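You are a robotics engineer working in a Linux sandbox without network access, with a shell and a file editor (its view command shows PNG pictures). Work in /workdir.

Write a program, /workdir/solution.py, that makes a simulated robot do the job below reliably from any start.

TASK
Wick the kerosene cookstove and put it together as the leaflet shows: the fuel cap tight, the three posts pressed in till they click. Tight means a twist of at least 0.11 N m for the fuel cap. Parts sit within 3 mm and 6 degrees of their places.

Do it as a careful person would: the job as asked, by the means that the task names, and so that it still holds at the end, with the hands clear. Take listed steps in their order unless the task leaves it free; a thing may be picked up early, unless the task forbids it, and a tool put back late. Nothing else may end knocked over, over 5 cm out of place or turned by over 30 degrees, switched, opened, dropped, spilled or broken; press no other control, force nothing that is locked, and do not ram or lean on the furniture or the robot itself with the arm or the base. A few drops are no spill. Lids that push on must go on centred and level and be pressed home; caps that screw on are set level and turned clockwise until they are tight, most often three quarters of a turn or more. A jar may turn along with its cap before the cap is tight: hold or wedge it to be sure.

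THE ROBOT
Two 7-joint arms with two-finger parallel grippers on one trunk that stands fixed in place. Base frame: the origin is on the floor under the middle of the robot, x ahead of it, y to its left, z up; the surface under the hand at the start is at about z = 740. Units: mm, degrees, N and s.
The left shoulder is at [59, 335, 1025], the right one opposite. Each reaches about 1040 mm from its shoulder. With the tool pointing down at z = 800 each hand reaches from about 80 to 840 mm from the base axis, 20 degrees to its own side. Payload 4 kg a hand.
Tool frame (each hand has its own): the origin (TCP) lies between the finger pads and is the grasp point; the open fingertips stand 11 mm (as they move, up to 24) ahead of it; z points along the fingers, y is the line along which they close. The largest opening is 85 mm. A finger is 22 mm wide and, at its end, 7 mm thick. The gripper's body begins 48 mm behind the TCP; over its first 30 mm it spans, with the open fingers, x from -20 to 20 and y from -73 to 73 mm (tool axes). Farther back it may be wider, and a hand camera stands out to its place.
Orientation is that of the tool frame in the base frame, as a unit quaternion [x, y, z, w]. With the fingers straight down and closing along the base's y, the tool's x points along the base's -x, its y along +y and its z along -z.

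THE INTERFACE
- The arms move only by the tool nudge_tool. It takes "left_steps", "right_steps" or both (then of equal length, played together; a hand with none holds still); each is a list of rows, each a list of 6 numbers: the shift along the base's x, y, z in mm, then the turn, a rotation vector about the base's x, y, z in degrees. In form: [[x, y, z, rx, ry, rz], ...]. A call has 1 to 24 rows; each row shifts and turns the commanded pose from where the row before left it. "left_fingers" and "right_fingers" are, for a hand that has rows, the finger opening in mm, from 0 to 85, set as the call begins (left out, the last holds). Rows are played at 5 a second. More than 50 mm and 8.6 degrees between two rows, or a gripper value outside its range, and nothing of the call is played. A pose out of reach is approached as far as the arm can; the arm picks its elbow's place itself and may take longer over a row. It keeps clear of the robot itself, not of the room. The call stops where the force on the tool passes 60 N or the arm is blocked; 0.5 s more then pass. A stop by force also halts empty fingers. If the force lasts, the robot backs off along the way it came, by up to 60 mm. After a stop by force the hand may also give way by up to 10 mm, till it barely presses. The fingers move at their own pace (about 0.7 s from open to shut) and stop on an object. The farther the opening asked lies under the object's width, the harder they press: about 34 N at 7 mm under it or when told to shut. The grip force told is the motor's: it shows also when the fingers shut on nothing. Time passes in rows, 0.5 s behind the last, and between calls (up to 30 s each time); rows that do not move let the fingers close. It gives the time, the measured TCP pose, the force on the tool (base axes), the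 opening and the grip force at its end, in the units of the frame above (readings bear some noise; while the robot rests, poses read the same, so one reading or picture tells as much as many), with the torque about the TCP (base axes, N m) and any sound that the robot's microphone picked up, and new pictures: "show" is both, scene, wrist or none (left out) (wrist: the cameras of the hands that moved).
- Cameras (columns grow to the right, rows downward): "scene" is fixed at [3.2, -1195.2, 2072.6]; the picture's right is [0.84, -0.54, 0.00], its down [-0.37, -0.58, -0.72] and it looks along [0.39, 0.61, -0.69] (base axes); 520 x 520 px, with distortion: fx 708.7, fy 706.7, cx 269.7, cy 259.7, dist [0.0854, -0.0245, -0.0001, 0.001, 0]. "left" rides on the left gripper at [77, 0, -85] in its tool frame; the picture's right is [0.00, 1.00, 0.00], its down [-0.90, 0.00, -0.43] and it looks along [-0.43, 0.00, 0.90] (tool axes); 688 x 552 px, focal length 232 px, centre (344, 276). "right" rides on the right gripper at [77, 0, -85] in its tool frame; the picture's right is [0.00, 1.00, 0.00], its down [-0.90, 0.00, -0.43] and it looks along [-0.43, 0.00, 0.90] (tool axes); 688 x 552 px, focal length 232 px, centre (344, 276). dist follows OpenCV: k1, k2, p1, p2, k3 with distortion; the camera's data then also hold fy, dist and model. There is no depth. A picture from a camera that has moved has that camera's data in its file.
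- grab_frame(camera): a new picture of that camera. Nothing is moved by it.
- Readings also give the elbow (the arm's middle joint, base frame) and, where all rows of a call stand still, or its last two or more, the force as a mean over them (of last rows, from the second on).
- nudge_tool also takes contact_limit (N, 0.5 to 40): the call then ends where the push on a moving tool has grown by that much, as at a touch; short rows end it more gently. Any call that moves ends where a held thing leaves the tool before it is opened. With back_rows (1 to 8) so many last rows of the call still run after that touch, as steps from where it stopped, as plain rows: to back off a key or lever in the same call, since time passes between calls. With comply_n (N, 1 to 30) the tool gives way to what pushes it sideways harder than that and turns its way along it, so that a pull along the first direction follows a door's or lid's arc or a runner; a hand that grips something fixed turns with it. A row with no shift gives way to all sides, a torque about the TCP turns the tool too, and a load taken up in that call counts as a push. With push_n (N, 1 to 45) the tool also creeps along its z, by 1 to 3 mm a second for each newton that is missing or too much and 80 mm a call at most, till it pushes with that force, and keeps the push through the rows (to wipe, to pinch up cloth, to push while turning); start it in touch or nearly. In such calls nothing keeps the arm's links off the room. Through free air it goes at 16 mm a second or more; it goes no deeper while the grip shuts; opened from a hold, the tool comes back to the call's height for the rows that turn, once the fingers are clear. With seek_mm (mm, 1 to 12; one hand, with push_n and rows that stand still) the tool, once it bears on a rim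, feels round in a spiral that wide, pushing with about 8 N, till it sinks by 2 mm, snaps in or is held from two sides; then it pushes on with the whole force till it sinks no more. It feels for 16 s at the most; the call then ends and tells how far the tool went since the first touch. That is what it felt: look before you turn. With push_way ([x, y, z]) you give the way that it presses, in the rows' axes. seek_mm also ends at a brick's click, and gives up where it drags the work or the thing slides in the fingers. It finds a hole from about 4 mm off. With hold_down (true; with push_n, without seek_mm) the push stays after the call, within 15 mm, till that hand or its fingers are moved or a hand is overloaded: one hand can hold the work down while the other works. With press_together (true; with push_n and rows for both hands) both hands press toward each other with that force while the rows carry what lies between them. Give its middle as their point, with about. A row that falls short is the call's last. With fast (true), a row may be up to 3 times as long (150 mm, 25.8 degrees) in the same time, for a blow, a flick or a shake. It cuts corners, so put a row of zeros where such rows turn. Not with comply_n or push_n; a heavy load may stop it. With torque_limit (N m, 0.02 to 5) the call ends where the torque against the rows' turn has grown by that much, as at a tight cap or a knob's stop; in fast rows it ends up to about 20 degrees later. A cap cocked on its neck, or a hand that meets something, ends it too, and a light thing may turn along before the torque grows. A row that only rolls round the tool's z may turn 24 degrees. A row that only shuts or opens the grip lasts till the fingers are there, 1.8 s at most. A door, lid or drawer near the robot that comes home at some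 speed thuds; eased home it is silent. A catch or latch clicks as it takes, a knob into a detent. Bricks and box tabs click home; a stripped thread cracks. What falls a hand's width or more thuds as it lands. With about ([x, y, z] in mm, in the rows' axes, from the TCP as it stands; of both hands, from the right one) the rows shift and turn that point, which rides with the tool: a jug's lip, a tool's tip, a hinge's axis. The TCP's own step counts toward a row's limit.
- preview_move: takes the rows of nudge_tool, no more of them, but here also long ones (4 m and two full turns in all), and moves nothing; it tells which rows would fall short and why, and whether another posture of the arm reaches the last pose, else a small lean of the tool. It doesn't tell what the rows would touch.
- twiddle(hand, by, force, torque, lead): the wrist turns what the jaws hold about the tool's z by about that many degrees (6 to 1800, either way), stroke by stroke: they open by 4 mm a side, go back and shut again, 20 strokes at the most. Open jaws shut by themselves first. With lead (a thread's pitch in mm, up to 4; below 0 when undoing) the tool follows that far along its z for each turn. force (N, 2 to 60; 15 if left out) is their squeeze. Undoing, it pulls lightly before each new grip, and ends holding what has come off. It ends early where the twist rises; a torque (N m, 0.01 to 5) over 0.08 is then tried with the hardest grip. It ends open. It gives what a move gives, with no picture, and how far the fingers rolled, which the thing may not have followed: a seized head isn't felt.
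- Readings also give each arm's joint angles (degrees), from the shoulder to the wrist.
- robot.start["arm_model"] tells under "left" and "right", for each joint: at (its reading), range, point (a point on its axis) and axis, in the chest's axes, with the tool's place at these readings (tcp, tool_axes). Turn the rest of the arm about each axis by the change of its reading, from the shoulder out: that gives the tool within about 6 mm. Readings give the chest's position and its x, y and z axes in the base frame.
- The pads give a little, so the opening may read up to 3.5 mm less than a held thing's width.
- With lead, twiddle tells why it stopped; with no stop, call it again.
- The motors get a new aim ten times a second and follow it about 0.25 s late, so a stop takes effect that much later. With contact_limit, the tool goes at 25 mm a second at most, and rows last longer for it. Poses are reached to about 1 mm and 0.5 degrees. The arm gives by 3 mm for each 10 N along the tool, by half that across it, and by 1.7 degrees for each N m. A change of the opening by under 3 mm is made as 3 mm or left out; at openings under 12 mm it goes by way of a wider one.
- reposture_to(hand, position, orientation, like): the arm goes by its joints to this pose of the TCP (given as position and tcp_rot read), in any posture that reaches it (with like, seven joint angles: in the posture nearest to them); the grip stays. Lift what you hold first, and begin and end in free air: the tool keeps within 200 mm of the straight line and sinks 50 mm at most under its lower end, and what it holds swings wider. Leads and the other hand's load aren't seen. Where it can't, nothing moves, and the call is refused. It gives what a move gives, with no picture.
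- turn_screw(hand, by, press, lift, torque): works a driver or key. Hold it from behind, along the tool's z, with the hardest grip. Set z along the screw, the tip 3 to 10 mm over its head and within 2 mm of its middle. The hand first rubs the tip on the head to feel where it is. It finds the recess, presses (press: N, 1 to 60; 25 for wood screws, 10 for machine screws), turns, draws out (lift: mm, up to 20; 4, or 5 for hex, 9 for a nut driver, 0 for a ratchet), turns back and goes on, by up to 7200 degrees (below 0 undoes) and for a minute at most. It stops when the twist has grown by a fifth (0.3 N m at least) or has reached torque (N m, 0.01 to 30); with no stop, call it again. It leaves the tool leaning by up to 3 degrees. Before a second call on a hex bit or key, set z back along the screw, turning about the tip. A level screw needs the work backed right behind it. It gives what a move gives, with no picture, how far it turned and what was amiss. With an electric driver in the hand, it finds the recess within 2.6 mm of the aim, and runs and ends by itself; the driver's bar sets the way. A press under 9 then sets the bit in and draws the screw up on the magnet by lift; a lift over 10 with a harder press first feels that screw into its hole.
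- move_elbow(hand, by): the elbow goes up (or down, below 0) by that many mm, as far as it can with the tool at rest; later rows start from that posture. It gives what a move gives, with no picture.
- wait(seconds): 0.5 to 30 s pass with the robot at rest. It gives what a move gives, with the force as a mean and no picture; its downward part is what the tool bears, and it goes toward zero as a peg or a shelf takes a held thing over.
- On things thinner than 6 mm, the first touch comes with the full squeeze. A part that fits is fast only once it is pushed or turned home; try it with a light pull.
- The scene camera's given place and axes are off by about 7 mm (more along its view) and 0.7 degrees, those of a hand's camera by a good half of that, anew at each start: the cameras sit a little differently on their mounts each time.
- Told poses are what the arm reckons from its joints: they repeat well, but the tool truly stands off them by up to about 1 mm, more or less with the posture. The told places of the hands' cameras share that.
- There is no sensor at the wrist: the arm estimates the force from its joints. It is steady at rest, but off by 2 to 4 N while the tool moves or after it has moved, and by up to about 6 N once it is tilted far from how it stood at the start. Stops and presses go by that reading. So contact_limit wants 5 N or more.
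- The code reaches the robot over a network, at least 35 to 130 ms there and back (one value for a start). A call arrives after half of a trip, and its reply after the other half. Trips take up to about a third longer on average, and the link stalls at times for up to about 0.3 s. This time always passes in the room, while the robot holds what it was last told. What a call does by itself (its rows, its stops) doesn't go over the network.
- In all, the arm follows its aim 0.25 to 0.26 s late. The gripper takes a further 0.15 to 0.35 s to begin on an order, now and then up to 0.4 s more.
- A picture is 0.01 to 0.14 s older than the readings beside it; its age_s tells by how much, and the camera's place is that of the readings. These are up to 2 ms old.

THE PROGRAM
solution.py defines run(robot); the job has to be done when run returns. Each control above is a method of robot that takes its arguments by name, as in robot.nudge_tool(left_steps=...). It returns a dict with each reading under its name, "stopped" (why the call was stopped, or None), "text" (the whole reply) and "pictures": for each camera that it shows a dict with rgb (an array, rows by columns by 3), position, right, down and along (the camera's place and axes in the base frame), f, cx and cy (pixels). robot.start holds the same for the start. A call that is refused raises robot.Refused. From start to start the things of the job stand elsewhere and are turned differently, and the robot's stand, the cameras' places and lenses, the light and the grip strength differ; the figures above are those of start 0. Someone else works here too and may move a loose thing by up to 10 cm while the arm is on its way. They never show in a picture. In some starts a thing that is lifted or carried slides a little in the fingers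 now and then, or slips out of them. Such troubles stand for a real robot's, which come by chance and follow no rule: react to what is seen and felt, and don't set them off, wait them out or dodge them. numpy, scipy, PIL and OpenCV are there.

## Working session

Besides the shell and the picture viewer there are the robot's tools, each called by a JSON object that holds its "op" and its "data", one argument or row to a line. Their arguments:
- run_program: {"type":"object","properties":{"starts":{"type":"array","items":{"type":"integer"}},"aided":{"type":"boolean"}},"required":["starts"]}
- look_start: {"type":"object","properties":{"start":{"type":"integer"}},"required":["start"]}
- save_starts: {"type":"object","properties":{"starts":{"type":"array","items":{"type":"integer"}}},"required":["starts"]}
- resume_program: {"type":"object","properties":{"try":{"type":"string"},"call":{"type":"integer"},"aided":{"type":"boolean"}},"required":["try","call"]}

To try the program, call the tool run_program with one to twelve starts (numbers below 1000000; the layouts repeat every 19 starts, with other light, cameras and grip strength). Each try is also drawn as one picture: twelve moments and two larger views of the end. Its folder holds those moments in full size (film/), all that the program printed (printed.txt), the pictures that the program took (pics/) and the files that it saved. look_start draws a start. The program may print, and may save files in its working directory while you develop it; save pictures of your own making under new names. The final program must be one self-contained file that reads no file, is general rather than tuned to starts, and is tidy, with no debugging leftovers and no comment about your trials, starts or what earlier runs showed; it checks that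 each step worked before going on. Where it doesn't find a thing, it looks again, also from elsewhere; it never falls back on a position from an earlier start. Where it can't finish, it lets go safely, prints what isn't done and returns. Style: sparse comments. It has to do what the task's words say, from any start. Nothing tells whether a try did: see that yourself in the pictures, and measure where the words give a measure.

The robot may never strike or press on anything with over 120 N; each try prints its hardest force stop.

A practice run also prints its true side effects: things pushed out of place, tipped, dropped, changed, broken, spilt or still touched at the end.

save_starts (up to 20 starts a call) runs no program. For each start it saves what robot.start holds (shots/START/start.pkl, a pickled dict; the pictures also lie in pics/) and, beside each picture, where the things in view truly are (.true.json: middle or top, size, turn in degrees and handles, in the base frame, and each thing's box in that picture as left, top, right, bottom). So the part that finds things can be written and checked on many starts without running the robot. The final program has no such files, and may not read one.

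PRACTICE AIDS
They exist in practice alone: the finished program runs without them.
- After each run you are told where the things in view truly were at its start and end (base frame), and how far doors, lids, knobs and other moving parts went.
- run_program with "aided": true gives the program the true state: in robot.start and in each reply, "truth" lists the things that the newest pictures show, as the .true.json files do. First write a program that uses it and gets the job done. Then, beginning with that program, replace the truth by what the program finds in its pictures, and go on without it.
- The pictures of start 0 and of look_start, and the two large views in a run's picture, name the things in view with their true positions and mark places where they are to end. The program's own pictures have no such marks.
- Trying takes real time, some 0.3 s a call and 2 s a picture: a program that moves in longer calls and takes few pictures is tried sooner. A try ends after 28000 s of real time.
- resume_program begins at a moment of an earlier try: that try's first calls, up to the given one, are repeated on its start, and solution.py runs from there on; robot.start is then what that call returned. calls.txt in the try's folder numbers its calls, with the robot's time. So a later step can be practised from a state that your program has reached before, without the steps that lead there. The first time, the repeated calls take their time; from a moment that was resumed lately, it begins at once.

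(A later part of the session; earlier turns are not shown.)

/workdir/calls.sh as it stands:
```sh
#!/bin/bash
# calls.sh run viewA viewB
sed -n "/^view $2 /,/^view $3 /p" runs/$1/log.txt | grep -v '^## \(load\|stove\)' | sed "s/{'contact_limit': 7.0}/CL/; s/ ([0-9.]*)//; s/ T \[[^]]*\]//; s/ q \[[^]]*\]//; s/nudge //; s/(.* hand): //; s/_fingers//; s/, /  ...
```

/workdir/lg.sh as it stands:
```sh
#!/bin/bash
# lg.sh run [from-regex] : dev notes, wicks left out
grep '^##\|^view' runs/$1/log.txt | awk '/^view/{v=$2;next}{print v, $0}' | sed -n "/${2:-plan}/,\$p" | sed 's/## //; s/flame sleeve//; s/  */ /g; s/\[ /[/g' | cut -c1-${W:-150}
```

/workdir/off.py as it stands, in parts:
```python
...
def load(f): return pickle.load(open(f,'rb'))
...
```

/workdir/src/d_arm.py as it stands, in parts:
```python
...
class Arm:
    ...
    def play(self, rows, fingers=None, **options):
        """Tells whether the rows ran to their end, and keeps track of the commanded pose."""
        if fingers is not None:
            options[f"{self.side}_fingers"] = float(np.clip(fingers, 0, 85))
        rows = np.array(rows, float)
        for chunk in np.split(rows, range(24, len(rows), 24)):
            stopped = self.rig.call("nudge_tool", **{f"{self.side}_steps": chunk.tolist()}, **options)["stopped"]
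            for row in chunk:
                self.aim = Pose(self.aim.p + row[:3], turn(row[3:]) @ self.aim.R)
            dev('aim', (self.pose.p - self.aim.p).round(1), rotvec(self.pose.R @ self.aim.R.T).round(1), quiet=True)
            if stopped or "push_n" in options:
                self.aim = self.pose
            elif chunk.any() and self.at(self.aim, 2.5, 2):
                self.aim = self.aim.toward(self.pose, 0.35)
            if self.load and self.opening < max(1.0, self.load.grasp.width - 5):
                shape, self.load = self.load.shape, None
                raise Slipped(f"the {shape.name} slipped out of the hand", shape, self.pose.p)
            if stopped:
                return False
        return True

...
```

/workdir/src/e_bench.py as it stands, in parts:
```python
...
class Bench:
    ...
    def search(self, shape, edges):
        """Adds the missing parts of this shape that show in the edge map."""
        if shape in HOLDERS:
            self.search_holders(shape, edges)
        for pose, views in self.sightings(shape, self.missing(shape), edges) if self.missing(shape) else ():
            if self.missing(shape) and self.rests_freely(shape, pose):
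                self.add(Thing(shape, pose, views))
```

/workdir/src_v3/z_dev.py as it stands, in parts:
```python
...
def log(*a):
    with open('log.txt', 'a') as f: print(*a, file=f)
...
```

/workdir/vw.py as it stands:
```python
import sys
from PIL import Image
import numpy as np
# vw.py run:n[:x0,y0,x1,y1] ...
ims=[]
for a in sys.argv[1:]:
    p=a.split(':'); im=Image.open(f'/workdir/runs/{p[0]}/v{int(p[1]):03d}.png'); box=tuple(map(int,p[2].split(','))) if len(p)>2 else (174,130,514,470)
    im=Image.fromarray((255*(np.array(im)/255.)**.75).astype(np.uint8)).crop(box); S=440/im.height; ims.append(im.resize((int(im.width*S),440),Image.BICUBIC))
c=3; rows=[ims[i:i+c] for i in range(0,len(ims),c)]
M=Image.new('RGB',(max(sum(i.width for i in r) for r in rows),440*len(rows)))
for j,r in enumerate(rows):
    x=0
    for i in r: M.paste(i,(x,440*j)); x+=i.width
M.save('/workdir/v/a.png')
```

```bash
cd /workdir && cat > tw.py <<'E'
import pickle,sys,numpy as np
# tw.py run n name : truth of a kind at view n
d=pickle.load(open(f'runs/{sys.argv[1]}/v{int(sys.argv[2]):03d}.pkl','rb'))
for t in d['truth']:
    if sys.argv[3] in t['name']: print({k:v for k,v in t.items() if k not in ('box','name','size')})
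E
python tw.py 019_start60 40 wick; echo; python tw.py 019_start60 80 wick; echo; ./lg.sh 019_start64 | grep -v 'stove \|lower\|load' | head -40; echo;  ./lg.sh 019_start70 | grep -v 'stove \|lower\|load' | head -30; cat t8.py off.py
```

```text
{'centre': [566.0, 15.0, 756.0], 'yaw': -157.0, 'tilt': 90, 'foot_top_z': [751.0, 761.0]}
{'centre': [545.0, 103.0, 781.0], 'yaw': -90.0, 'tilt': 0, 'foot_top_z': [752.0, 810.0]}
{'centre': [545.0, 151.0, 781.0], 'yaw': -90.0, 'tilt': 0, 'foot_top_z': [752.0, 810.0]}
{'centre': [545.0, 199.0, 781.0], 'yaw': -90.0, 'tilt': 0, 'foot_top_z': [752.0, 810.0]}
{'centre': [660.0, -110.0, 841.0], 'yaw': -155.0, 'tilt': 0, 'foot_top_z': [812.0, 870.0]}
{'centre': [497.0, 103.0, 781.0], 'yaw': -90.0, 'tilt': 0, 'foot_top_z': [752.0, 810.0]}
{'centre': [497.0, 151.0, 781.0], 'yaw': -90.0, 'tilt': 0, 'foot_top_z': [752.0, 810.0]}
{'centre': [497.0, 199.0, 781.0], 'yaw': -90.0, 'tilt': 0, 'foot_top_z': [752.0, 810.0]}

{'centre': [566.0, 15.0, 756.0], 'yaw': -157.0, 'tilt': 90, 'foot_top_z': [751.0, 761.0]}
{'centre': [651.0, -84.0, 841.0], 'yaw': -179.0, 'tilt': 0, 'foot_top_z': [812.0, 870.0]}
{'centre': [545.0, 151.0, 781.0], 'yaw': -90.0, 'tilt': 0, 'foot_top_z': [752.0, 810.0]}
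{'centre': [545.0, 199.0, 781.0], 'yaw': -90.0, 'tilt': 0, 'foot_top_z': [752.0, 810.0]}
{'centre': [660.0, -110.0, 841.0], 'yaw': -155.0, 'tilt': 0, 'foot_top_z': [812.0, 870.0]}
{'centre': [651.0, -135.0, 841.0], 'yaw': -75.0, 'tilt': 0, 'foot_top_z': [812.0, 870.0]}
{'centre': [625.0, -146.0, 841.0], 'yaw': -167.0, 'tilt': 0, 'foot_top_z': [812.0, 870.0]}
{'centre': [497.0, 199.0, 781.0], 'yaw': -90.0, 'tilt': 0, 'foot_top_z': [752.0, 810.0]}

19 plan fuel cap ('left', 1.6, 0)
20 again fuel cap 0.50 [-0.1 0.5 -0.2] err[-0.1 -0.7 -0.5] tilt 31.4/31
20 DROP fuel cap
24 search fuel cap [0.46 0.45 0.45 0.45]
24 plan fuel cap None
24 detour fuel cap left 6.7 [430.1 -281.1 754.7] ax[-0. -1. 0.] yaw-166.0
25 again fuel cap 0.45 [0.1 0.3 0. ] err[-0.9 0.9 0. ] tilt 180.0/180
26 fit 0.61/49 err[0.2 2.1 0.5] tilt 89.8/90
26 plan fuel cap ('right', 3.0, 45)
27 again fuel cap 0.73 [2.8 0.5 1. ] err[-0.6 2.4 -0.1] tilt 94.8/90
28 fit 0.51/17 err[-0.2 0.3 -1.8] tilt 0.2/6
29 seated 0.70/23 [-0.6 0.1 0.8] 0.2 err[-0.2 -0.2 1. ] tilt 0.0/0
29 twists 1 [0.] [0.26 0.27 0.31 0.32 0.31]
30 cap 0.56 [-0.1 0.1 3.8] err[-0.6 0.5 -1.2] tilt 0.0/0
30 plan wick ('left', 0.4, 15)
31 again wick in its holder 0.61 [-0.1 -0.1 0. ] err[-1. 0.1 0. ] tilt 0.0/0
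31 DROP wick
35 search wick [0.25 0.23 0.23]
39 search wick [0.36 0.35 0.33 0.3 ]
43 search wick []
46 plan wick ('right', 0.8, 15)
47 again wick in its holder 0.45 [0.7 -0.2 0. ] err[-0.2 9. -22. ] tilt 0.0/1
51 search wick [0.36 0.36 0.34 0.24]
55 search wick [0.43 0.43 0.4 0.39]
55 plan wick ('left', 0.9, 28)
56 again wick in its holder 0.56 [-0.3 -0.8 0. ] err[-1.2 -0.2 0. ] tilt 0.0/0
56 DROP wick
60 search wick []
64 search wick []
68 search wick []
71 plan wick ('right', 1.1, 28)
72 again wick in its holder 0.53 [0.2 -0.8 0. ] err[-0.6 8.4 -22. ] tilt 0.0/0
76 search wick [0.35]
80 search wick []
84 search wick []
87 search wick [0.48]
87 plan wick None
91 search wick []
95 search wick []
99 search wick []

19 plan fuel cap ('right', 0.6, 0)
20 again fuel cap 0.59 [1. 1.2 0. ] err[-0.3 0.2 0. ] tilt 0.0/0
20 DROP fuel cap
24 search fuel cap [0.7 0.7 0.7 0.69]
24 plan fuel cap ('right', 0.3, 15)
25 again fuel cap 0.56 [-0.2 0.4 0. ] err[-0.9 1.1 0. ] tilt 0.0/0
26 fit 0.48/26 err[-0.1 -0.1 0.5] tilt 0.2/1
27 seated 0.62/40 [0.5 -0.8 -0.1] 0.3 err[-0.6 0.6 1. ] tilt 0.0/0
27 twists 6 [0. 0.08 0.18 0.11 0.08 0.19] [0.16 0.12 0.05 0.12 0.01 0.12 0.02 -0.12 -0.08 0.05 -0.08 -0.04
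27 twists 8 [0. 0.08 0.18 0.11 0.08 0.19 0.19 0.14] [0.18 0.24 0.16 0.02 0.05 0.11 -0.01 0.12 0.22 -0.01 -0.04 -0.01
27 twists 8 [0. 0.08 0.18 0.11 0.08 0.19 0.19 0.14] [0.16 0.56 0.55 0.55]
28 cap 0.59 [-0. 0.1 -0.4] err[-0.6 0.7 -0.4] tilt 0.0/0
28 plan wick ('right', 0.8, 15)
29 again wick in its holder 0.49 [-0.5 0.2 0. ] err[-1.2 0.3 0. ] tilt 0.0/0
29 DROP wick
33 search wick [0.44 0.42 0.42 0.42]
33 plan wick ('left', 0.8, 28)
34 again wick in its holder 0.68 [0.3 -0.3 0. ] err[-0.4 -0.2 0. ] tilt 0.0/0
34 DROP wick
38 search wick [0.73 0.73 0.73 0.45]
38 plan wick None
42 search wick [0.74 0.73 0.73 0.45]
42 plan wick None
46 search wick [0.78 0.78 0.78 0.46]
46 plan wick None
50 search wick [0.8 0.79 0.79 0.44]
50 plan wick None
54 search wick [0.7 0.7 0.7 0.23]
58 search wick [0.7 0.69 0.69 0.43]
62 search wick []
from off import *
import sys
def bench(run):
    f=run+'/bench.pkl'; V,S,th=survey(run); W=[V[k] for k in (1,6,7,8,9,10,15,16,17,18)]; B=Bench(S,W)
    ALL={s.name:s for s in [CASING,RING,WIDE,NARROW,SPREADER,CAP,WICK,POST,*HOLDERS.values()]}
    if not os.path.exists(f):
        E=EdgeMap(W,S.p[:2]+(-330,-600),S.p[:2]+(300,560))
        for sh in (CASING,RING,WIDE,NARROW,SPREADER,CAP): B.search(sh,1,E)
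        B.search_stands(WICK,8,E); B.search_stands(POST,3,E)
        pickle.dump([(t.shape.name,t.pose.p,t.pose.R) for t in B.things[1:]],open(f,'wb'))
    B.things[1:]=[Thing(ALL[n],Pose(p,R)) for n,p,R in load(f)]
    return B,S
arms=[FA('left'),FA('right')]
if __name__=='__main__':
  for run in RUNS[int(sys.argv[1])::2]:
    B,S=bench(run); out=[]; t0=time.time()
    seats=[(CAP,NECK-UP*6)]+[(WICK,TUBES[k]*(1,1,0)+UP*60) for k in (0,7,1,6,2,5,3,4)]+[(NARROW,UP*90),(SPREADER,UP*153),(WIDE,UP*90),(CASING,UP*90)]+[(POST,s*(1,1,0)+UP*60) for s in SOCKETS]+[(RING,UP*184)]
    for k,(sh,p) in enumerate(seats):
        t=B.all(sh)[0]; seat=S@Pose(p)
        m=None
        if sh is WICK and 1<k<8: pass
        else:
            m=Planner(B,arms,t).move([seat])
            out.append(f"{sh.name.split()[0][:3]}:"+(f"{m.arm.side[0]}{180-m.grasp.pose.tilt:.0f}/{180-(m.pick@m.grasp.pose).tilt:.0f}c{m.cost:.1f}" if m else 'NONE'))
        t.pose=seat; t.fitted=True
    print(int(run.split('start')[1])%19,round(time.time()-t0),' '.join(out))
import os,pickle,glob,time
from PIL import Image,ImageDraw
for _f in sorted(glob.glob('/workdir/src/[a-y]_*.py')): exec(compile(open(_f).read(),_f,'exec'))
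def load(f): return pickle.load(open(f,'rb'))
M0=Pose((77,0,-85),np.c_[Y,unit([-.903,0,-.43]),unit([-.43,0,.903])])
class FA:
    def __init__(s,side): s.side=side; s.mount=M0
    def at(s,*a): return False
def oldview(f,arm,told=False):
    p=load(f); st=p['st']; h=arm.side
    arm.pose=Pose(st[h+'_position'],Rotation.from_quat(st[h+'_tcp_rot']).as_matrix()); arm.opening=st[h+'_opening']
    v=View(p,arm)
    if told: v.tool=v.told@M0.inv
    return v
def draw(view,items,box=None,S=3,pad=25,mask=False):
    pts=[]
    for shape,pose in items:
        seen=view.camera.inv@pose; m=match_edges(view,shape,seen,1.5)
        uv=view.pixels(seen(m.points)); ok=m.weights*np.exp(-.5*(misses(view,m,seen)/.8)**2)
        pts+=list(zip(uv,ok))
    if box is None:
        U=np.array([u for u,_ in pts]) if pts else np.array([[300,250],[400,350]]); box=(*np.floor(U.min(0)-pad).astype(int),*np.ceil(U.max(0)+pad).astype(int))
    if S<0: S=-S/max(box[2]-box[0],box[3]-box[1])
    rgb=(255*(view.rgb/255.)**.75).astype(np.uint8)
    if mask: rgb[view.free<.5,2]=140
    im=Image.fromarray(rgb).crop(box); im=im.resize((int(im.width*S),int(im.height*S)),Image.BICUBIC); d=ImageDraw.Draw(im)
    for u,ok in pts:
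        x,y=(u+.5-box[:2])*S; d.ellipse([x-1,y-1,x+1,y+1],fill=(0,255,255) if ok>.4 else (255,0,255))
    return im
def cat(ims,f='v/a.png',cols=1):
    rows=[ims[i:i+cols] for i in range(0,len(ims),cols)]
    M=Image.new('RGB',(max(sum(i.width for i in r) for r in rows),sum(max(i.height for i in r) for r in rows))); y=0
    for r in rows:
        x=0
        for i in r: M.paste(i,(x,y)); x+=i.width
        y+=max(i.height for i in r)
    M.save(f)
def fmt(P): return f'{P.p.round(1)} ax{P.axis.round(3)} yaw{bearing(P.R[:,0]):.1f}'
def views(run,idx=None,mounts=None):
    """recorded views of a run; each arm's mount is the last recorded one"""
    fs=sorted(glob.glob(f'{run}/v[0-9]*.pkl')); D={int(f[-7:-4]):(f,load(f)) for f in fs}; arms={h:FA(h) for h in SIDES}; out={}
    for n,(f,d) in D.items():
        a=arms[d['side']]; a.mount=Pose(*d['mount'])
        if idx is None or n in idx:
            a.pose=Pose(d['p'],d['R']); a.opening=d['opening']; d['rgb']=np.array(Image.open(f[:-4]+'.png')); v=View(d,a); v.truth=d['truth']; v.n=n; out[n]=v
    return out
RUNS=sorted(glob.glob('/workdir/runs/00[89]_start*'),key=lambda r:int(r.split('start')[1])%19)
def survey(run):
    V=views(run); st=load(run+'/start.pkl'); things={}
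    for t in st['truth']+[t for v in V.values() for t in v.truth or []]: things[(t['name'],tuple(np.round(np.array(t['centre'])/8)) if t['name'] in('cotton wick','stove post') else 0)]=t
    T=np.r_[np.array([t['centre'] for t in things.values() if 'wick' in t['name']]).min(0)[:2]+(128,-165),752]
    if not os.path.exists(run+'/cal.pkl'):
        for r in (range(1,6),range(10,15)):
            a=V[r[0]].arm; a.mount=M0; s=calibrate(a,Pose(T)+(2,-2,0),[V[k] for k in r]); print(run[-2:],(s.p-T).round(1)[:2],round(bearing(s.R[:,0]),2),(M0.inv@a.mount).p.round(1),rotvec(M0.R.T@a.mount.R).round(2),np.round([support(STOVE,s,[V[k]])[0] for k in r],2))
        pickle.dump([(V[k].arm.mount.p,V[k].arm.mount.R) for k in (1,10)],open(run+'/cal.pkl','wb'))
    for k,m in zip((1,10),load(run+'/cal.pkl')): V[k].arm.mount=Pose(*m)
    return V,Pose(T),list(things.values())

NOTE=[]
def dev(*a,**k): NOTE[:]=a
def versus(*a): return ''
```

```bash
cd /workdir && python vw.py 019_start60:38:0,0,688,552 019_start60:41:0,0,688,552 019_start64:33:0,0,688,552 019_start64:40:0,0,688,552 019_start70:33:0,0,688,552 019_start70:40:0,0,688,552
```

```text
(no output)
```

View /workdir/v/a.png

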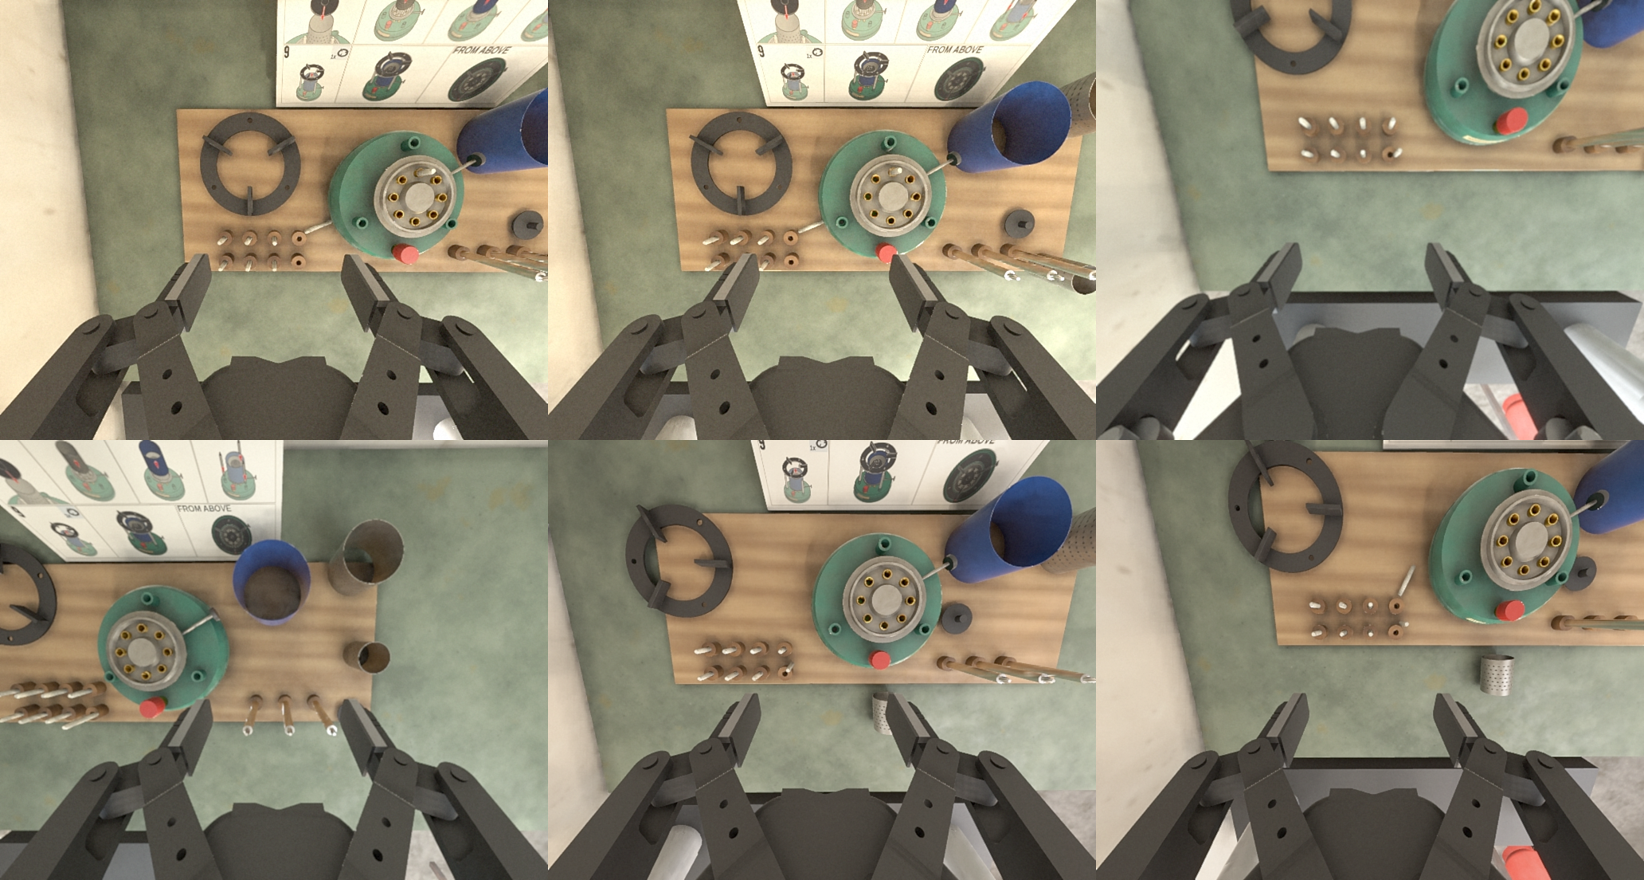

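```bash
cd /workdir && sed -n "/^view 28 /,/^view 30 /p" runs/019_start64/log.txt | grep -v '^#- aim' | sed "s/{'contact_limit': 7.0}/CL/; s/ ([0-9.]*)//; s/nudge //; s/(.* hand): //; s/_fingers//; s/, / /g" | cut -c1-230; grep -h '^## twists\|^## cap' runs/01[5-9]*/log.txt | sed 's/  */ /g' | cut -c1-200
```

```text
view 28 right
## load fuel cap nominal err[-0.2  0.3 -2.2] tilt 0.2/6
##   fit 0.51/17 err[-0.2  0.3 -1.8] tilt 0.2/6
## stove 0.73/181 [-0.3 -0.   0. ]
106 r 5 CL t 199.3 [524.6 -3.5 868.9] F [1.3 -0.6 0.7] T [-0.15 0.13 0.04] o 31.2 q [73 47 25 92 38 46 -113] 
107 r 7 CL t 201.3 [524.2 -3.8 856.2] F [-1.4 1.2 2.9] T [-0.49 0.15 -0.03] o 30.7 q [73 48 25 92 38 45 -114] 
## lower fuel cap [0. 0. 0.] [-0.1  0.3 -2.5]
108 r 1 {'right': 38.0} t 202.5 [524.2 -3.8 854.9] F [-1.5 0.3 0.0] T [-0.35 -0.11 0.09] o 37.9 q [73 49 25 92 38 44 -114] 
109 r 3  t 203.6 [524.1 -4.1 880.1] F [-1.1 -0.7 -0.7] T [-0.18 -0.21 0.16] o 37.9 q [73 46 25 91 37 47 -112] 
110 r 2  t 204.6 [524.6 -4.1 920.1] F [-0.1 0.6 -0.9] T [-0.32 -0.04 -0.02] o 37.9 q [72 42 25 90 37 51 -108] 
view 29 right
## seated 0.70/23 [-0.6  0.1  0.8] 0.2 err[-0.2 -0.2  1. ] tilt 0.0/0
112 r 2  t 205.7 [524.4 -4.2 936.9] F [-0.3 1.6 -0.7] T [-0.34 -0.01 -0.17] o 37.9 q [72 40 25 89 36 53 -106] 
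113 r 15  t 209.5 [469.7 -510.4 1100.1] F [0.4 -0.1 -0.2] T [0.02 -0.04 0.0] o 37.9 q [-23 10 5 86 -7 73 30] 
114 l 12 {'left': 42.0} t 213.2 [534.7 -9.4 935.1] F [-1.2 0.1 0.5] T [-0.38 -0.17 0.17] o 42.5 q [36 42 1 64 -1 73 -34] 
115 l 3  t 215.2 [534.3 -10.5 886.2] F [0.0 0.2 0.9] T [-0.3 -0.07 0.19] o 42.5 q [36 44 1 68 -1 66 -34] 
116 l 8 CL t 217.3 [534.7 -10.8 855.9] F [-0.5 -0.7 2.4] T [-0.15 0.08 0.24] o 42.5 q [36 46 1 70 -1 62 -34] 
117 l 1 {'left': 37.0} t 218.5 [534.5 -10.8 855.8] F [-0.7 -0.2 0.8] T [-0.17 -0.01 0.23] o 37.2 q [36 46 1 71 -1 61 -34] 
118 l 6  t 220.3 [534.2 -10.0 855.4] F [0.1 -0.3 0.3] T [-0.16 -0.14 0.2] o 37.2 q [41 46 11 72 -9 61 -69] 
119 l 1  t 221.1 [534.8 -10.1 855.9] F [0.4 -0.3 0.5] T [-0.14 -0.09 0.2] o 37.2 q [41 46 11 72 -9 61 -69] 
120 l 1 {'left': 0.0} t 222.2 [535.3 -9.3 855.3] F [2.2 1.5 2.1] T [-0.24 -0.08 0.17] o 30.7 q [41 46 11 71 -9 62 -69] 
121 l 6 {'torque_limit': 0.42} t 224.6 [535.1 -10.0 854.5] F [2.4 -0.5 1.2] T [-0.28 0.07 0.43] o 30.7 q [31 47 -8 71 7 61 0] 
122 l 1 {'left': 37.0} t 225.8 [534.8 -9.5 854.3] F [-0.2 0.7 1.0] T [-0.49 0.0 0.35] o 36.7 q [31 47 -8 71 6 62 0] 
123 l 11  t 228.5 [534.6 -9.5 855.2] F [-1.1 0.5 0.8] T [-0.22 -0.13 0.17] o 36.7 q [41 46 11 71 -9 62 -69] 
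124 l 1  t 229.3 [534.9 -9.6 855.9] F [-1.7 0.7 0.7] T [-0.24 -0.22 0.18] o 36.7 q [41 46 11 71 -9 62 -68] 
125 l 1  t 230.2 [534.9 -9.7 855.8] F [-0.4 -0.9 0.3] T [0.02 -0.14 0.12] o 36.7 q [41 46 11 71 -9 62 -68] 
126 l 1 {'left': 0.0} t 231.6 [535.1 -9.4 855.9] F [0.0 -0.9 0.8] T [-0.06 -0.13 0.15] o 30.7 q [41 46 11 71 -9 62 -68] 
127 l 3  t 232.8 [535.1 -9.4 855.8] F [-0.4 -1.0 0.0] T [-0.08 -0.28 0.26] o 30.7 q [40 46 10 71 -8 62 -66] 
128 l 3  t 233.9 [535.1 -9.4 855.8] F [0.1 0.6 -0.2] T [-0.41 -0.17 0.27] o 30.7 q [40 46 10 71 -8 62 -63] 
129 l 3  t 235.1 [535.1 -9.4 855.8] F [-0.7 0.9 0.1] T [-0.43 -0.26 0.31] o 30.7 q [40 46 9 71 -7 62 -61] 
130 l 3  t 236.3 [535.1 -9.5 855.8] F [0.1 1.0 0.0] T [-0.37 -0.06 0.32] o 30.7 q [39 46 8 71 -7 62 -58] 
131 l 3  t 237.5 [535.1 -9.5 855.7] F [-0.5 0.3 0.4] T [-0.26 -0.17 0.31] o 30.7 q [39 46 7 71 -6 62 -56] 
## twists 1 [0.] [0.26 0.27 0.31 0.32 0.31]
132 l 1 {'left': 37.0} t 238.6 [535.1 -9.5 855.7] F [-0.5 0.6 0.7] T [-0.26 -0.16 0.29] o 36.7 q [39 46 7 71 -6 62 -56] 
133 l 3  t 239.8 [534.8 -9.4 881.5] F [-0.1 0.3 -0.6] T [-0.02 -0.15 0.03] o 36.7 q [39 45 8 69 -6 65 -56] 
134 l 2  t 240.8 [534.2 -9.3 920.9] F [1.1 0.6 -1.7] T [-0.32 0.14 0.2] o 36.7 q [39 42 8 66 -5 71 -56] 
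view 30 left
## twists 12 [ 0. 0.07 0.11 -0.01 -0.02 0.16 -0.02 0.09 0. 0. 0.02 0.15] [0.2 0.11 0.13 0.23 0.22 0.13 0.05 0.25 0.47 0.8 0.64]
## cap True 0.52 [584.5 39.1 826.1] err[-0.5 -0.9 1.1] tilt 0.0/0
## twists 12 [ 0. -0.09 0.01 -0.05 -0.1 0.03 -0.06 -0.12 0.06 -0.14 -0.09 0.07] [0.32 0.82 1.02]
## cap True 0.54 [635.1 40. 824.4] err[ 0.1 0. -0.6] tilt 0.0/0
## twists 12 [ 0. 0.06 -0.02 -0.07 0.08 0.02 0.09 -0.11 -0.06 -0.05 0.02 0.04] [0.15 0.16 0.42 0.74 0.59]
## cap True 0.55 [ 534.6 -110.5 824.4] err[-0.4 -0.5 -0.6] tilt 0.0/0
## twists 1 [0.] [-0.05 -0.03 -0.06 0. -0.03 0.01 0.09 0.29 0.18 0.19 0.1 0.05
## twists 10 [0. 0.11 0.03 0.21 0.1 0.22 0.08 0.21 0.22 0.02] [0.02 0.48 0.8 0.6 ]
## cap True 0.55 [634.5 40.5 825.8] err[-0.5 0.5 0.8] tilt 0.0/0
## twists 3 [0. 0.22 0.22] [ 0.03 -0.05 0. -0.05 -0.05 -0.09 -0.08 -0.01 0.01 -0.05 -0.02 -0.15
## twists 5 [0. 0.22 0.22 0.22 0.22] [-0.04 0.07 -0.05 0.05 0.01 0.04 0.03 -0.01 -0.01 -0.13 -0.19 -0.15
## twists 7 [0. 0.22 0.22 0.22 0.22 0.03 0.2 ] [0. 0.04 0.15 0.15 0.09 0.24 0.18 0.28 0.48 0.55 0.45]
## cap True 0.60 [635. 90.3 824.8] err[ 0. 0.3 -0.2] tilt 0.0/0
## twists 12 [ 0. 0.01 0.06 -0.06 -0.04 -0.17 -0.02 0.15 0.21 0.2 -0.01 0.12] [0.14 0.08 0.14 0.22 0.22 0.56 0.84 0.6 ]
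## cap 0.61 [ 0.2 -0.1 -0.5] err[-0.5 -0.2 -0.5] tilt 0.0/0
## twists 9 [ 0. 0.05 0.15 0.15 -0.03 0.19 0.13 0. 0.2 ] [ 0. -0.01 -0.11 -0.13 0.04 0.05 -0.06 0.09 0. 0.06 -0.04 -0.09
## twists 10 [ 0. 0.05 0.15 0.15 -0.03 0.19 0.13 0. 0.2 0.11] [0.62 0.57 0.48]
## cap 0.61 [ 0. 0.2 -1.4] err[ 0.2 -0.1 -1.4] tilt 0.0/0
## twists 12 [ 0. 0.02 0.08 0.02 0.05 -0.01 -0.07 -0.08 0. 0.02 0.01 -0.05] [-0.03 -0.04 0.05 0.16 0.3 0.54 0.64]
## cap 0.51 [ 0. -0. -0.1] err[-0.5 0.2 -0.1] tilt 0.0/0
## twists 12 [ 0. -0.19 -0.07 -0.09 0. -0.09 -0.13 0.04 0.07 0.05 0.01 -0.06] [0.57 0.37 0.39]
## cap 0.58 [-0.1 0.5 -1.7] err[ 0.1 0.3 -1.7] tilt 0.0/0
## twists 12 [ 0. -0.06 -0.07 0.08 0.01 -0.12 -0.09 -0.14 -0.05 -0.05 -0.08 0.01] [0.06 0.14 0.3 0.28 0.3 0.22 0.14 0.14 0.1 0.26 0.48 0.58 0.46]
## cap 0.53 [-0.1 -0.3 0.9] err[0.3 0.9 0.9] tilt 0.0/0
## twists 12 [ 0. -0.03 -0.02 0.06 0.02 0.01 -0.13 0. 0.03 -0.07 -0.1 0.02] [-0.03 0.19 0.53 0.46 0.33]
## cap 0.59 [ 0.2 0. -0.6] err[ 0.2 1. -0.6] tilt 0.0/0
## twists 12 [ 0. -0.03 -0.08 0.01 -0.08 -0.16 -0.02 -0.01 0.02 0.07 -0.01 0.02] [0.38 0.35 0.42]
## cap 0.55 [ 0.1 0.2 -1.3] err[-0.2 0. -1.3] tilt 0.0/0
## twists 12 [ 0. -0.21 -0.09 -0.16 -0.16 0.06 -0.12 -0.08 -0.18 -0.01 -0.2 -0.06] [0.03 0.3 0.62 0.44]
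## cap 0.59 [-0. 0. 1.1] err[-0.2 0.7 1.1] tilt 0.0/0
## twists 12 [ 0. 0.02 0.08 0. -0.03 -0.09 -0.07 -0.12 -0.05 -0.03 -0.08 0.02] [0.13 0.12 0.1 0.08 0.15 0.14 0.11 0. 0.28 0.46 0.63 0.43]
## cap 0.60 [ 0.1 -0.1 -0.4] err[ 0.2 -0. -0.4] tilt 0.0/0
## twists 12 [ 0. -0.14 -0.14 -0.16 -0.2 -0.16 -0.24 -0.2 -0.16 -0.06 -0.16 -0.05] [0.46 0.6 0.42]
## cap 0.57 [ 0.1 0. -1.2] err[-0. 0.1 -1.2] tilt 0.0/0
## twists 12 [ 0. -0.01 0.05 -0.02 0.08 0.09 0.02 0.06 0.05 0.04 0.04 0.07] [0.06 0.1 0.16 0.12 0.4 0.3 0.3 ]
## cap 0.59 [ 0. 0.3 -0.6] err[ 0. 0.8 -0.6] tilt 0.0/0
## twists 1 [0.] [0.26 0.27 0.31 0.32 0.31]
## cap 0.56 [-0.1 0.1 3.8] err[-0.6 0.5 -1.2] tilt 0.0/0
## twists 6 [0. 0.08 0.18 0.11 0.08 0.19] [ 0.16 0.12 0.05 0.12 0.01 0.12 0.02 -0.12 -0.08 0.05 -0.08 -0.04
## twists 8 [0. 0.08 0.18 0.11 0.08 0.19 0.19 0.14] [ 0.18 0.24 0.16 0.02 0.05 0.11 -0.01 0.12 0.22 -0.01 -0.04 -0.01
## twists 8 [0. 0.08 0.18 0.11 0.08 0.19 0.19 0.14] [0.16 0.56 0.55 0.55]
## cap 0.59 [-0. 0.1 -0.4] err[-0.6 0.7 -0.4] tilt 0.0/0
```

```bash
cd /workdir && ./lg.sh 019_start70 'DROP narrow' | head -60; ./lg.sh 019_start64 'DROP narrow' | head -50
```

```text
324 DROP narrow 
328 search narrow [0.7]
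328 plan narrow ('left', 3.4, 40)
329 again narrow 0.56 [0. -0.3 -0.8] err[-0.5 0.3 1.1] tilt 91.2/90
330 load narrow nominal err[-1. 0.3 0.7] tilt 0.3/1
330 fit 0.78/71 err[-0.6 0.5 1.9] tilt 0.6/1
330 stove 0.83/104 [-0.7 -0.1 0. ]
330 lower narrow [0. 0. 0.] [-0.4 -0.3 2.6]
331 seated 0.69/50 [-0.3 -0.4 -1.1] 0.2 err[-0.2 0.3 0. ] tilt 0.0/0
331 plan flame spreader ('right', 0.6, 0)
332 again flame spreader 0.65 [0.2 0.4 0. ] err[-0.2 0.7 0.5] tilt 0.0/0
332 DROP flame spreader
336 search flame spreader [0.69 0.69 0.69 0.14]
336 plan flame spreader ('right', 0.9, 0)
337 again flame spreader 0.64 [0.4 0.1 0. ] err[-0.4 1. 0.5] tilt 0.0/0
338 load flame spreader nominal err[0. 1. -0.4] tilt 0.3/1
338 fit 0.69/39 err[0.3 1.2 -0.3] tilt 0.3/1
338 stove 0.80/138 [0.4 0.3 0. ]
338 lower flame spreader [0. 0. 0.] [0.2 0.3 3.9]
338 lower flame spreader [2. 0. 0.] [-1.5 0.4 4.1]
338 lower flame spreader [-2. 0. 0.] [1.8 0.2 4.2]
338 lower flame spreader [1. 1.7 0. ] [-0.4 -1.2 4. ]
338 lower flame spreader [-1. -1.7 0. ] [1.2 1.6 4. ]
338 lower flame spreader [-1. 1.7 0. ] [0.7 -1.3 4.1]
338 lower flame spreader [1. -1.7 0. ] [-0.1 1.8 3.9]
338 lower flame spreader [4. 0. 0.] [-3.4 -0. 4.4]
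338 lower flame spreader [-4. 0. 0.] [2.8 -0. 4.2]
338 lower flame spreader [2.8 2.8 0. ] [-2. -1.6 4.2]
338 lower flame spreader [-2.8 -2.8 0. ] [2.4 1.8 8.1]
338 lower flame spreader [0. 4. 0.] [0.5 -2.2 8.2]
338 lower flame spreader [-0. -4. 0.] [0.3 2.5 8.2]
338 lower flame spreader [-2.8 2.8 0. ] [2.7 -1.3 8.1]
338 lower flame spreader [2.8 -2.8 0. ] [-1.6 1.6 8.2]
342 search flame spreader [0.7 0.7 0.13]
342 plan flame spreader None
346 search flame spreader [0.7 0.7 0.29 0.13]
346 plan flame spreader None
350 search flame spreader [0.71 0.71 0.12]
354 search flame spreader [0.17 0.15 0.15 0.11]
358 search flame spreader [0.71 0.71 0.71 0.71]
361 search flame spreader [0.74 0.74 0.13]
361 plan wide ('right', 0.9, 14)
362 again wide 0.67 [1.1 1.3 0. ] err[0.4 1. 0. ] tilt 0.0/0
362 DROP wide 
366 search wide [0.67 0.67]
366 plan wide ('right', 0.5, 14)
367 again wide 0.70 [0.3 -0. 0. ] err[-0.3 0.6 0. ] tilt 0.0/0
368 load wide nominal err[0.5 0.8 -0.7] tilt 0.1/1
368 fit 0.55/118 err[-0.4 0.7 1.7] tilt 1.1/1
368 stove 0.80/114 [-0.3 -0.7 0. ]
368 lower wide [0. 0. 0.] [0. 0.3 1.5]
369 seated 0.72/116 [-0. 0.3 1.3] 0.8 err[-0.6 0.6 0. ] tilt 0.0/0
369 plan burner casing ('right', 1.0, 22)
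370 again burner casing 0.57 [1.1 2. 0. ] err[1.1 1.7 -0.5] tilt 0.2/0
370 DROP burner casing
374 search burner casing [0.69 0.69 0.69 0.69]
374 plan burner casing ('right', 1.0, 12)
375 again burner casing 0.58 [0.5 0.2 0. ] err[-0. 0.4 0.1] tilt 0.0/0
379 search burner casing [0.71 0.71 0.71 0.71]
379 plan burner casing ('right', 1.1, 12)
350 DROP narrow 
354 search narrow [0.52 0.23 0.18]
354 plan narrow ('right', 2.3, 15)
355 again narrow 0.17 [-0.1 -3.3 0. ] err[-42.6 -53. 0. ] tilt 0.0/0
359 search narrow [0.58 0.22 0.12]
359 plan narrow ('right', 2.3, 28)
360 again narrow 0.85 [0. -0.3 0. ] err[-0.4 -0.6 0. ] tilt 0.0/0
361 load narrow nominal err[1.4 -0.2 6.2] tilt 0.2/3
361 fit 0.45/99 err[1.6 -0. 3.9] tilt 2.2/3
361 stove 0.72/96 [0.1 0.2 0. ]
361 lower narrow [0. 0. 0.] [0.8 0.1 4.1]
361 lower narrow [2. 0. 0.] [-1. 0.4 5. ]
361 lower narrow [-2. 0. 0.] [2.7 -0.4 3.4]
361 lower narrow [1. 1.7 0. ] [-0.2 -0.1 4.2]
361 lower narrow [-1. -1.7 0. ] [1.1 0.8 4. ]
361 lower narrow [-1. 1.7 0. ] [0.9 -1. 4. ]
361 lower narrow [1. -1.7 0. ] [0.5 1.3 4.2]
361 lower narrow [4. 0. 0.] [-3.3 0.2 5.4]
361 lower narrow [-4. 0. 0.] [2.3 -0.5 3.4]
361 lower narrow [2.8 2.8 0. ] [-2.3 -0. 4.8]
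361 lower narrow [-2.8 -2.8 0. ] [3.4 0.1 3.4]
361 lower narrow [0. 4. 0.] [0.9 -1. 3. ]
362 seated 0.71/74 [-0.7 0.2 -2. ] 0.9 err[0.8 0. 0. ] tilt 0.0/0
362 plan flame spreader ('right', 0.9, 28)
363 again flame spreader 0.62 [-0.2 0.2 0. ] err[0.2 -0.1 0.5] tilt 0.0/0
363 DROP flame spreader
367 search flame spreader [0.7 0.7 0.7 0.7]
367 plan flame spreader ('right', 1.0, 15)
368 again flame spreader 0.53 [-0.8 2.1 0. ] err[-0.5 2.3 -1.4] tilt 0.2/0
372 search flame spreader [0.67 0.67 0.67]
372 plan flame spreader ('right', 1.2, 15)
373 again flame spreader 0.67 [0. -0. 0.] err[-0.4 -0.3 0.5] tilt 0.0/0
374 load flame spreader nominal err[0.2 -0.3 0.3] tilt 0.1/0
374 fit 0.60/39 err[-0.4 -0.4 0. ] tilt 0.1/0
374 stove 0.80/127 [-0.4 0. 0. ]
374 lower flame spreader [0. 0. 0.] [0.2 -0.3 -0.4]
375 seated 0.60/59 [0.3 -0.5 -0.8] 0.1 err[-0.2 1. 0.5] tilt 0.0/0
375 plan wide ('right', 1.4, 14)
376 again wide 0.70 [-1.2 0.5 0. ] err[-0.3 0.1 0. ] tilt 0.0/0
376 DROP wide 
380 search wide [0.56]
380 plan wide ('right', 1.4, 14)
381 again wide 0.67 [-0.1 -0.5 0. ] err[-0.4 -0.3 0. ] tilt 0.0/0
382 load wide nominal err[1. 0.1 0.5] tilt 0.0/0
382 fit 0.56/114 err[0.9 -0.3 -0.8] tilt 0.8/0
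382 stove 0.72/91 [0.7 0.3 0. ]
382 lower wide [0. 0. 0.] [-0.4 -0.1 -0.9]
383 seated 0.64/119 [-1.1 0.8 0.8] 1.2 err[0.8 0. 0. ] tilt 0.0/0
383 plan burner casing ('right', 1.0, 22)
384 again burner casing 0.71 [0.2 0.4 0. ] err[0.3 0.6 0.1] tilt 0.0/0
```

```bash
cd /workdir && W=170 ./calls.sh 019_start70 338 339 | grep -v '^#-' | head -24; python - <<'E'
import re,glob
for f in sorted(glob.glob('/workdir/runs/01[3-9]*/log.txt')):
    L=[l for l in open(f) if not l.startswith('#-')]
    for i,l in enumerate(L):
        if l.startswith('## twists'):
            T=lambda l:(re.search(r' T \[[^,]*, [^,]*, ([^\]]*)\]',l) or [0,'?'])[1]
            j=i+1
            while j<len(L) and not re.match(r'\d+ nudge',L[j]): j+=1
            print(f[14:25],'last',[T(x) for x in L[i-3:i] if 'nudge' in x],'opened',T(L[j]))
E
python vw.py 019_start70:338 019_start70:331 019_start70:342:0,0,688,552
```

```text
view 338 right
##   fit 0.69/39 err[ 0.3  1.2 -0.3] tilt 0.3/1
1133 r 5 CL t 1894.3 [624.1 -109.7 952.1] F [-1.2 0.1 0.7] o 13.2 ['stops so far: 1']
1134 r 8 CL t 1896.5 [624.4 -109.4 943.8] F [-2.7 -2.0 2.1] o 13.2 ['stops so far: 1' "stopped in row 8 the force on the tool changed by as much as was asked; the command
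## lower flame spreader [0. 0. 0.] [0.2 0.3 3.9]
1135 r 1  t 1897.2 [624.2 -109.5 949.0] F [-1.3 -0.7 0.4] o 13.2 ['stops so far: 1']
1136 r 1 CL t 1898.0 [621.5 -110.2 948.0] F [0.4 0.8 -1.3] o 13.2 ['stops so far: 1']
1137 r 1  t 1898.7 [622.2 -109.8 947.9] F [-0.6 -0.3 -1.9] o 13.2 ['stops so far: 1']
1138 r 6 CL t 1900.5 [622.7 -109.3 944.0] F [-0.3 -0.3 -0.6] o 13.2 ['stops so far: 1' "stopped in row 6 the force on the tool changed by as much as was asked; the comman
## lower flame spreader [2. 0. 0.] [-1.5  0.4  4.1]
1139 r 1  t 1901.3 [622.4 -109.4 948.5] F [-1.0 0.1 0.6] o 13.2 ['stops so far: 1']
1140 r 2 CL t 1902.2 [625.4 -110.0 947.8] F [-1.7 0.5 -0.1] o 13.2 ['stops so far: 1']
1141 r 1  t 1903.0 [625.4 -110.0 947.9] F [-1.7 0.5 -0.1] o 13.2 ['stops so far: 1']
1142 r 1  t 1903.7 [625.4 -110.0 947.9] F [-1.7 0.4 -0.1] o 13.2 ['stops so far: 1']
1143 r 6 CL t 1905.5 [626.0 -109.5 944.1] F [-1.6 1.5 2.2] o 13.2 ['stops so far: 1' "stopped in row 6 the force on the tool changed by as much as was asked; the commande
## lower flame spreader [-2.  0.  0.] [1.8 0.2 4.2]
1144 r 1  t 1906.2 [625.7 -109.5 948.3] F [-0.3 -0.2 0.0] o 13.2 ['stops so far: 1']
1145 r 2 CL t 1907.1 [623.6 -111.9 947.9] F [-0.7 1.1 -0.4] o 13.2 ['stops so far: 1']
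1146 r 6 CL t 1909.0 [623.8 -110.9 943.9] F [0.1 0.0 0.5] o 13.2 ['stops so far: 1' "stopped in row 6 the force on the tool changed by as much as was asked; the commanded
## lower flame spreader [1.  1.7 0. ] [-0.4 -1.2  4. ]
1147 r 1  t 1909.7 [623.0 -111.6 948.7] F [-1.4 -0.3 -2.0] o 13.2 ['stops so far: 1']
1148 r 2 CL t 1910.7 [624.4 -108.4 948.1] F [-0.1 -0.7 -1.6] o 13.2 ['stops so far: 1']
1149 r 1  t 1911.4 [625.5 -108.2 947.7] F [0.6 -0.5 0.7] o 13.2 ['stops so far: 1']
1150 r 1  t 1912.1 [625.0 -108.2 947.6] F [-0.1 -0.2 -1.4] o 13.2 ['stops so far: 1']
014_start18 last ['0.24', '0.39', '0.41'] opened 0.22
014_start28 last ['0.03', '0.49', '0.42'] opened -0.12
014_start5/ last ['0.14', '0.48', '0.69'] opened 0.09
015_start20 last ['0.48', '0.81', '0.65'] opened 0.1
015_start31 last ['0.27', '0.76', '0.97'] opened 0.02
015_start32 last ['0.43', '0.75', '0.6'] opened -0.03
015_start34 last ['0.19', '0.27', '0.16'] opened -0.02
015_start34 last ['0.59', '0.9', '0.7'] opened 0.14
015_start37 last ['0.09', '0.16', '0.18'] opened 0.26
015_start37 last ['0.26', '0.2', '0.13'] opened 0.15
015_start37 last ['0.7', '0.77', '0.67'] opened 0.24
016_start21 last ['0.57', '0.85', '0.61'] opened 0.03
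016_start22 last ['0.15', '0.12', '0.04'] opened 0.02
016_start22 last ['0.74', '0.69', '0.6'] opened 0.15
016_start25 last ['0.3', '0.54', '0.64'] opened -0.08
016_start31 last ['0.54', '0.34', '0.36'] opened -0.02
016_start42 last ['0.42', '0.52', '0.4'] opened -0.04
016_start45 last ['0.53', '0.46', '0.33'] opened -0.15
017_start46 last ['0.37', '0.34', '0.41'] opened -0.08
017_start48 last ['0.19', '0.52', '0.34'] opened -0.28
017_start49 last ['0.43', '0.6', '0.4'] opened -0.05
017_start52 last ['0.3', '0.44', '0.26'] opened -0.12
019_start60 last ['0.45', '0.34', '0.35'] opened 0.05
019_start64 last ['0.31', '0.32', '0.31'] opened 0.29
019_start70 last ['0.11', '0.18', '0.16'] opened 0.15
019_start70 last ['0.2', '0.29', '0.17'] opened 0.18
019_start70 last ['0.69', '0.67', '0.67'] opened 0.18
```

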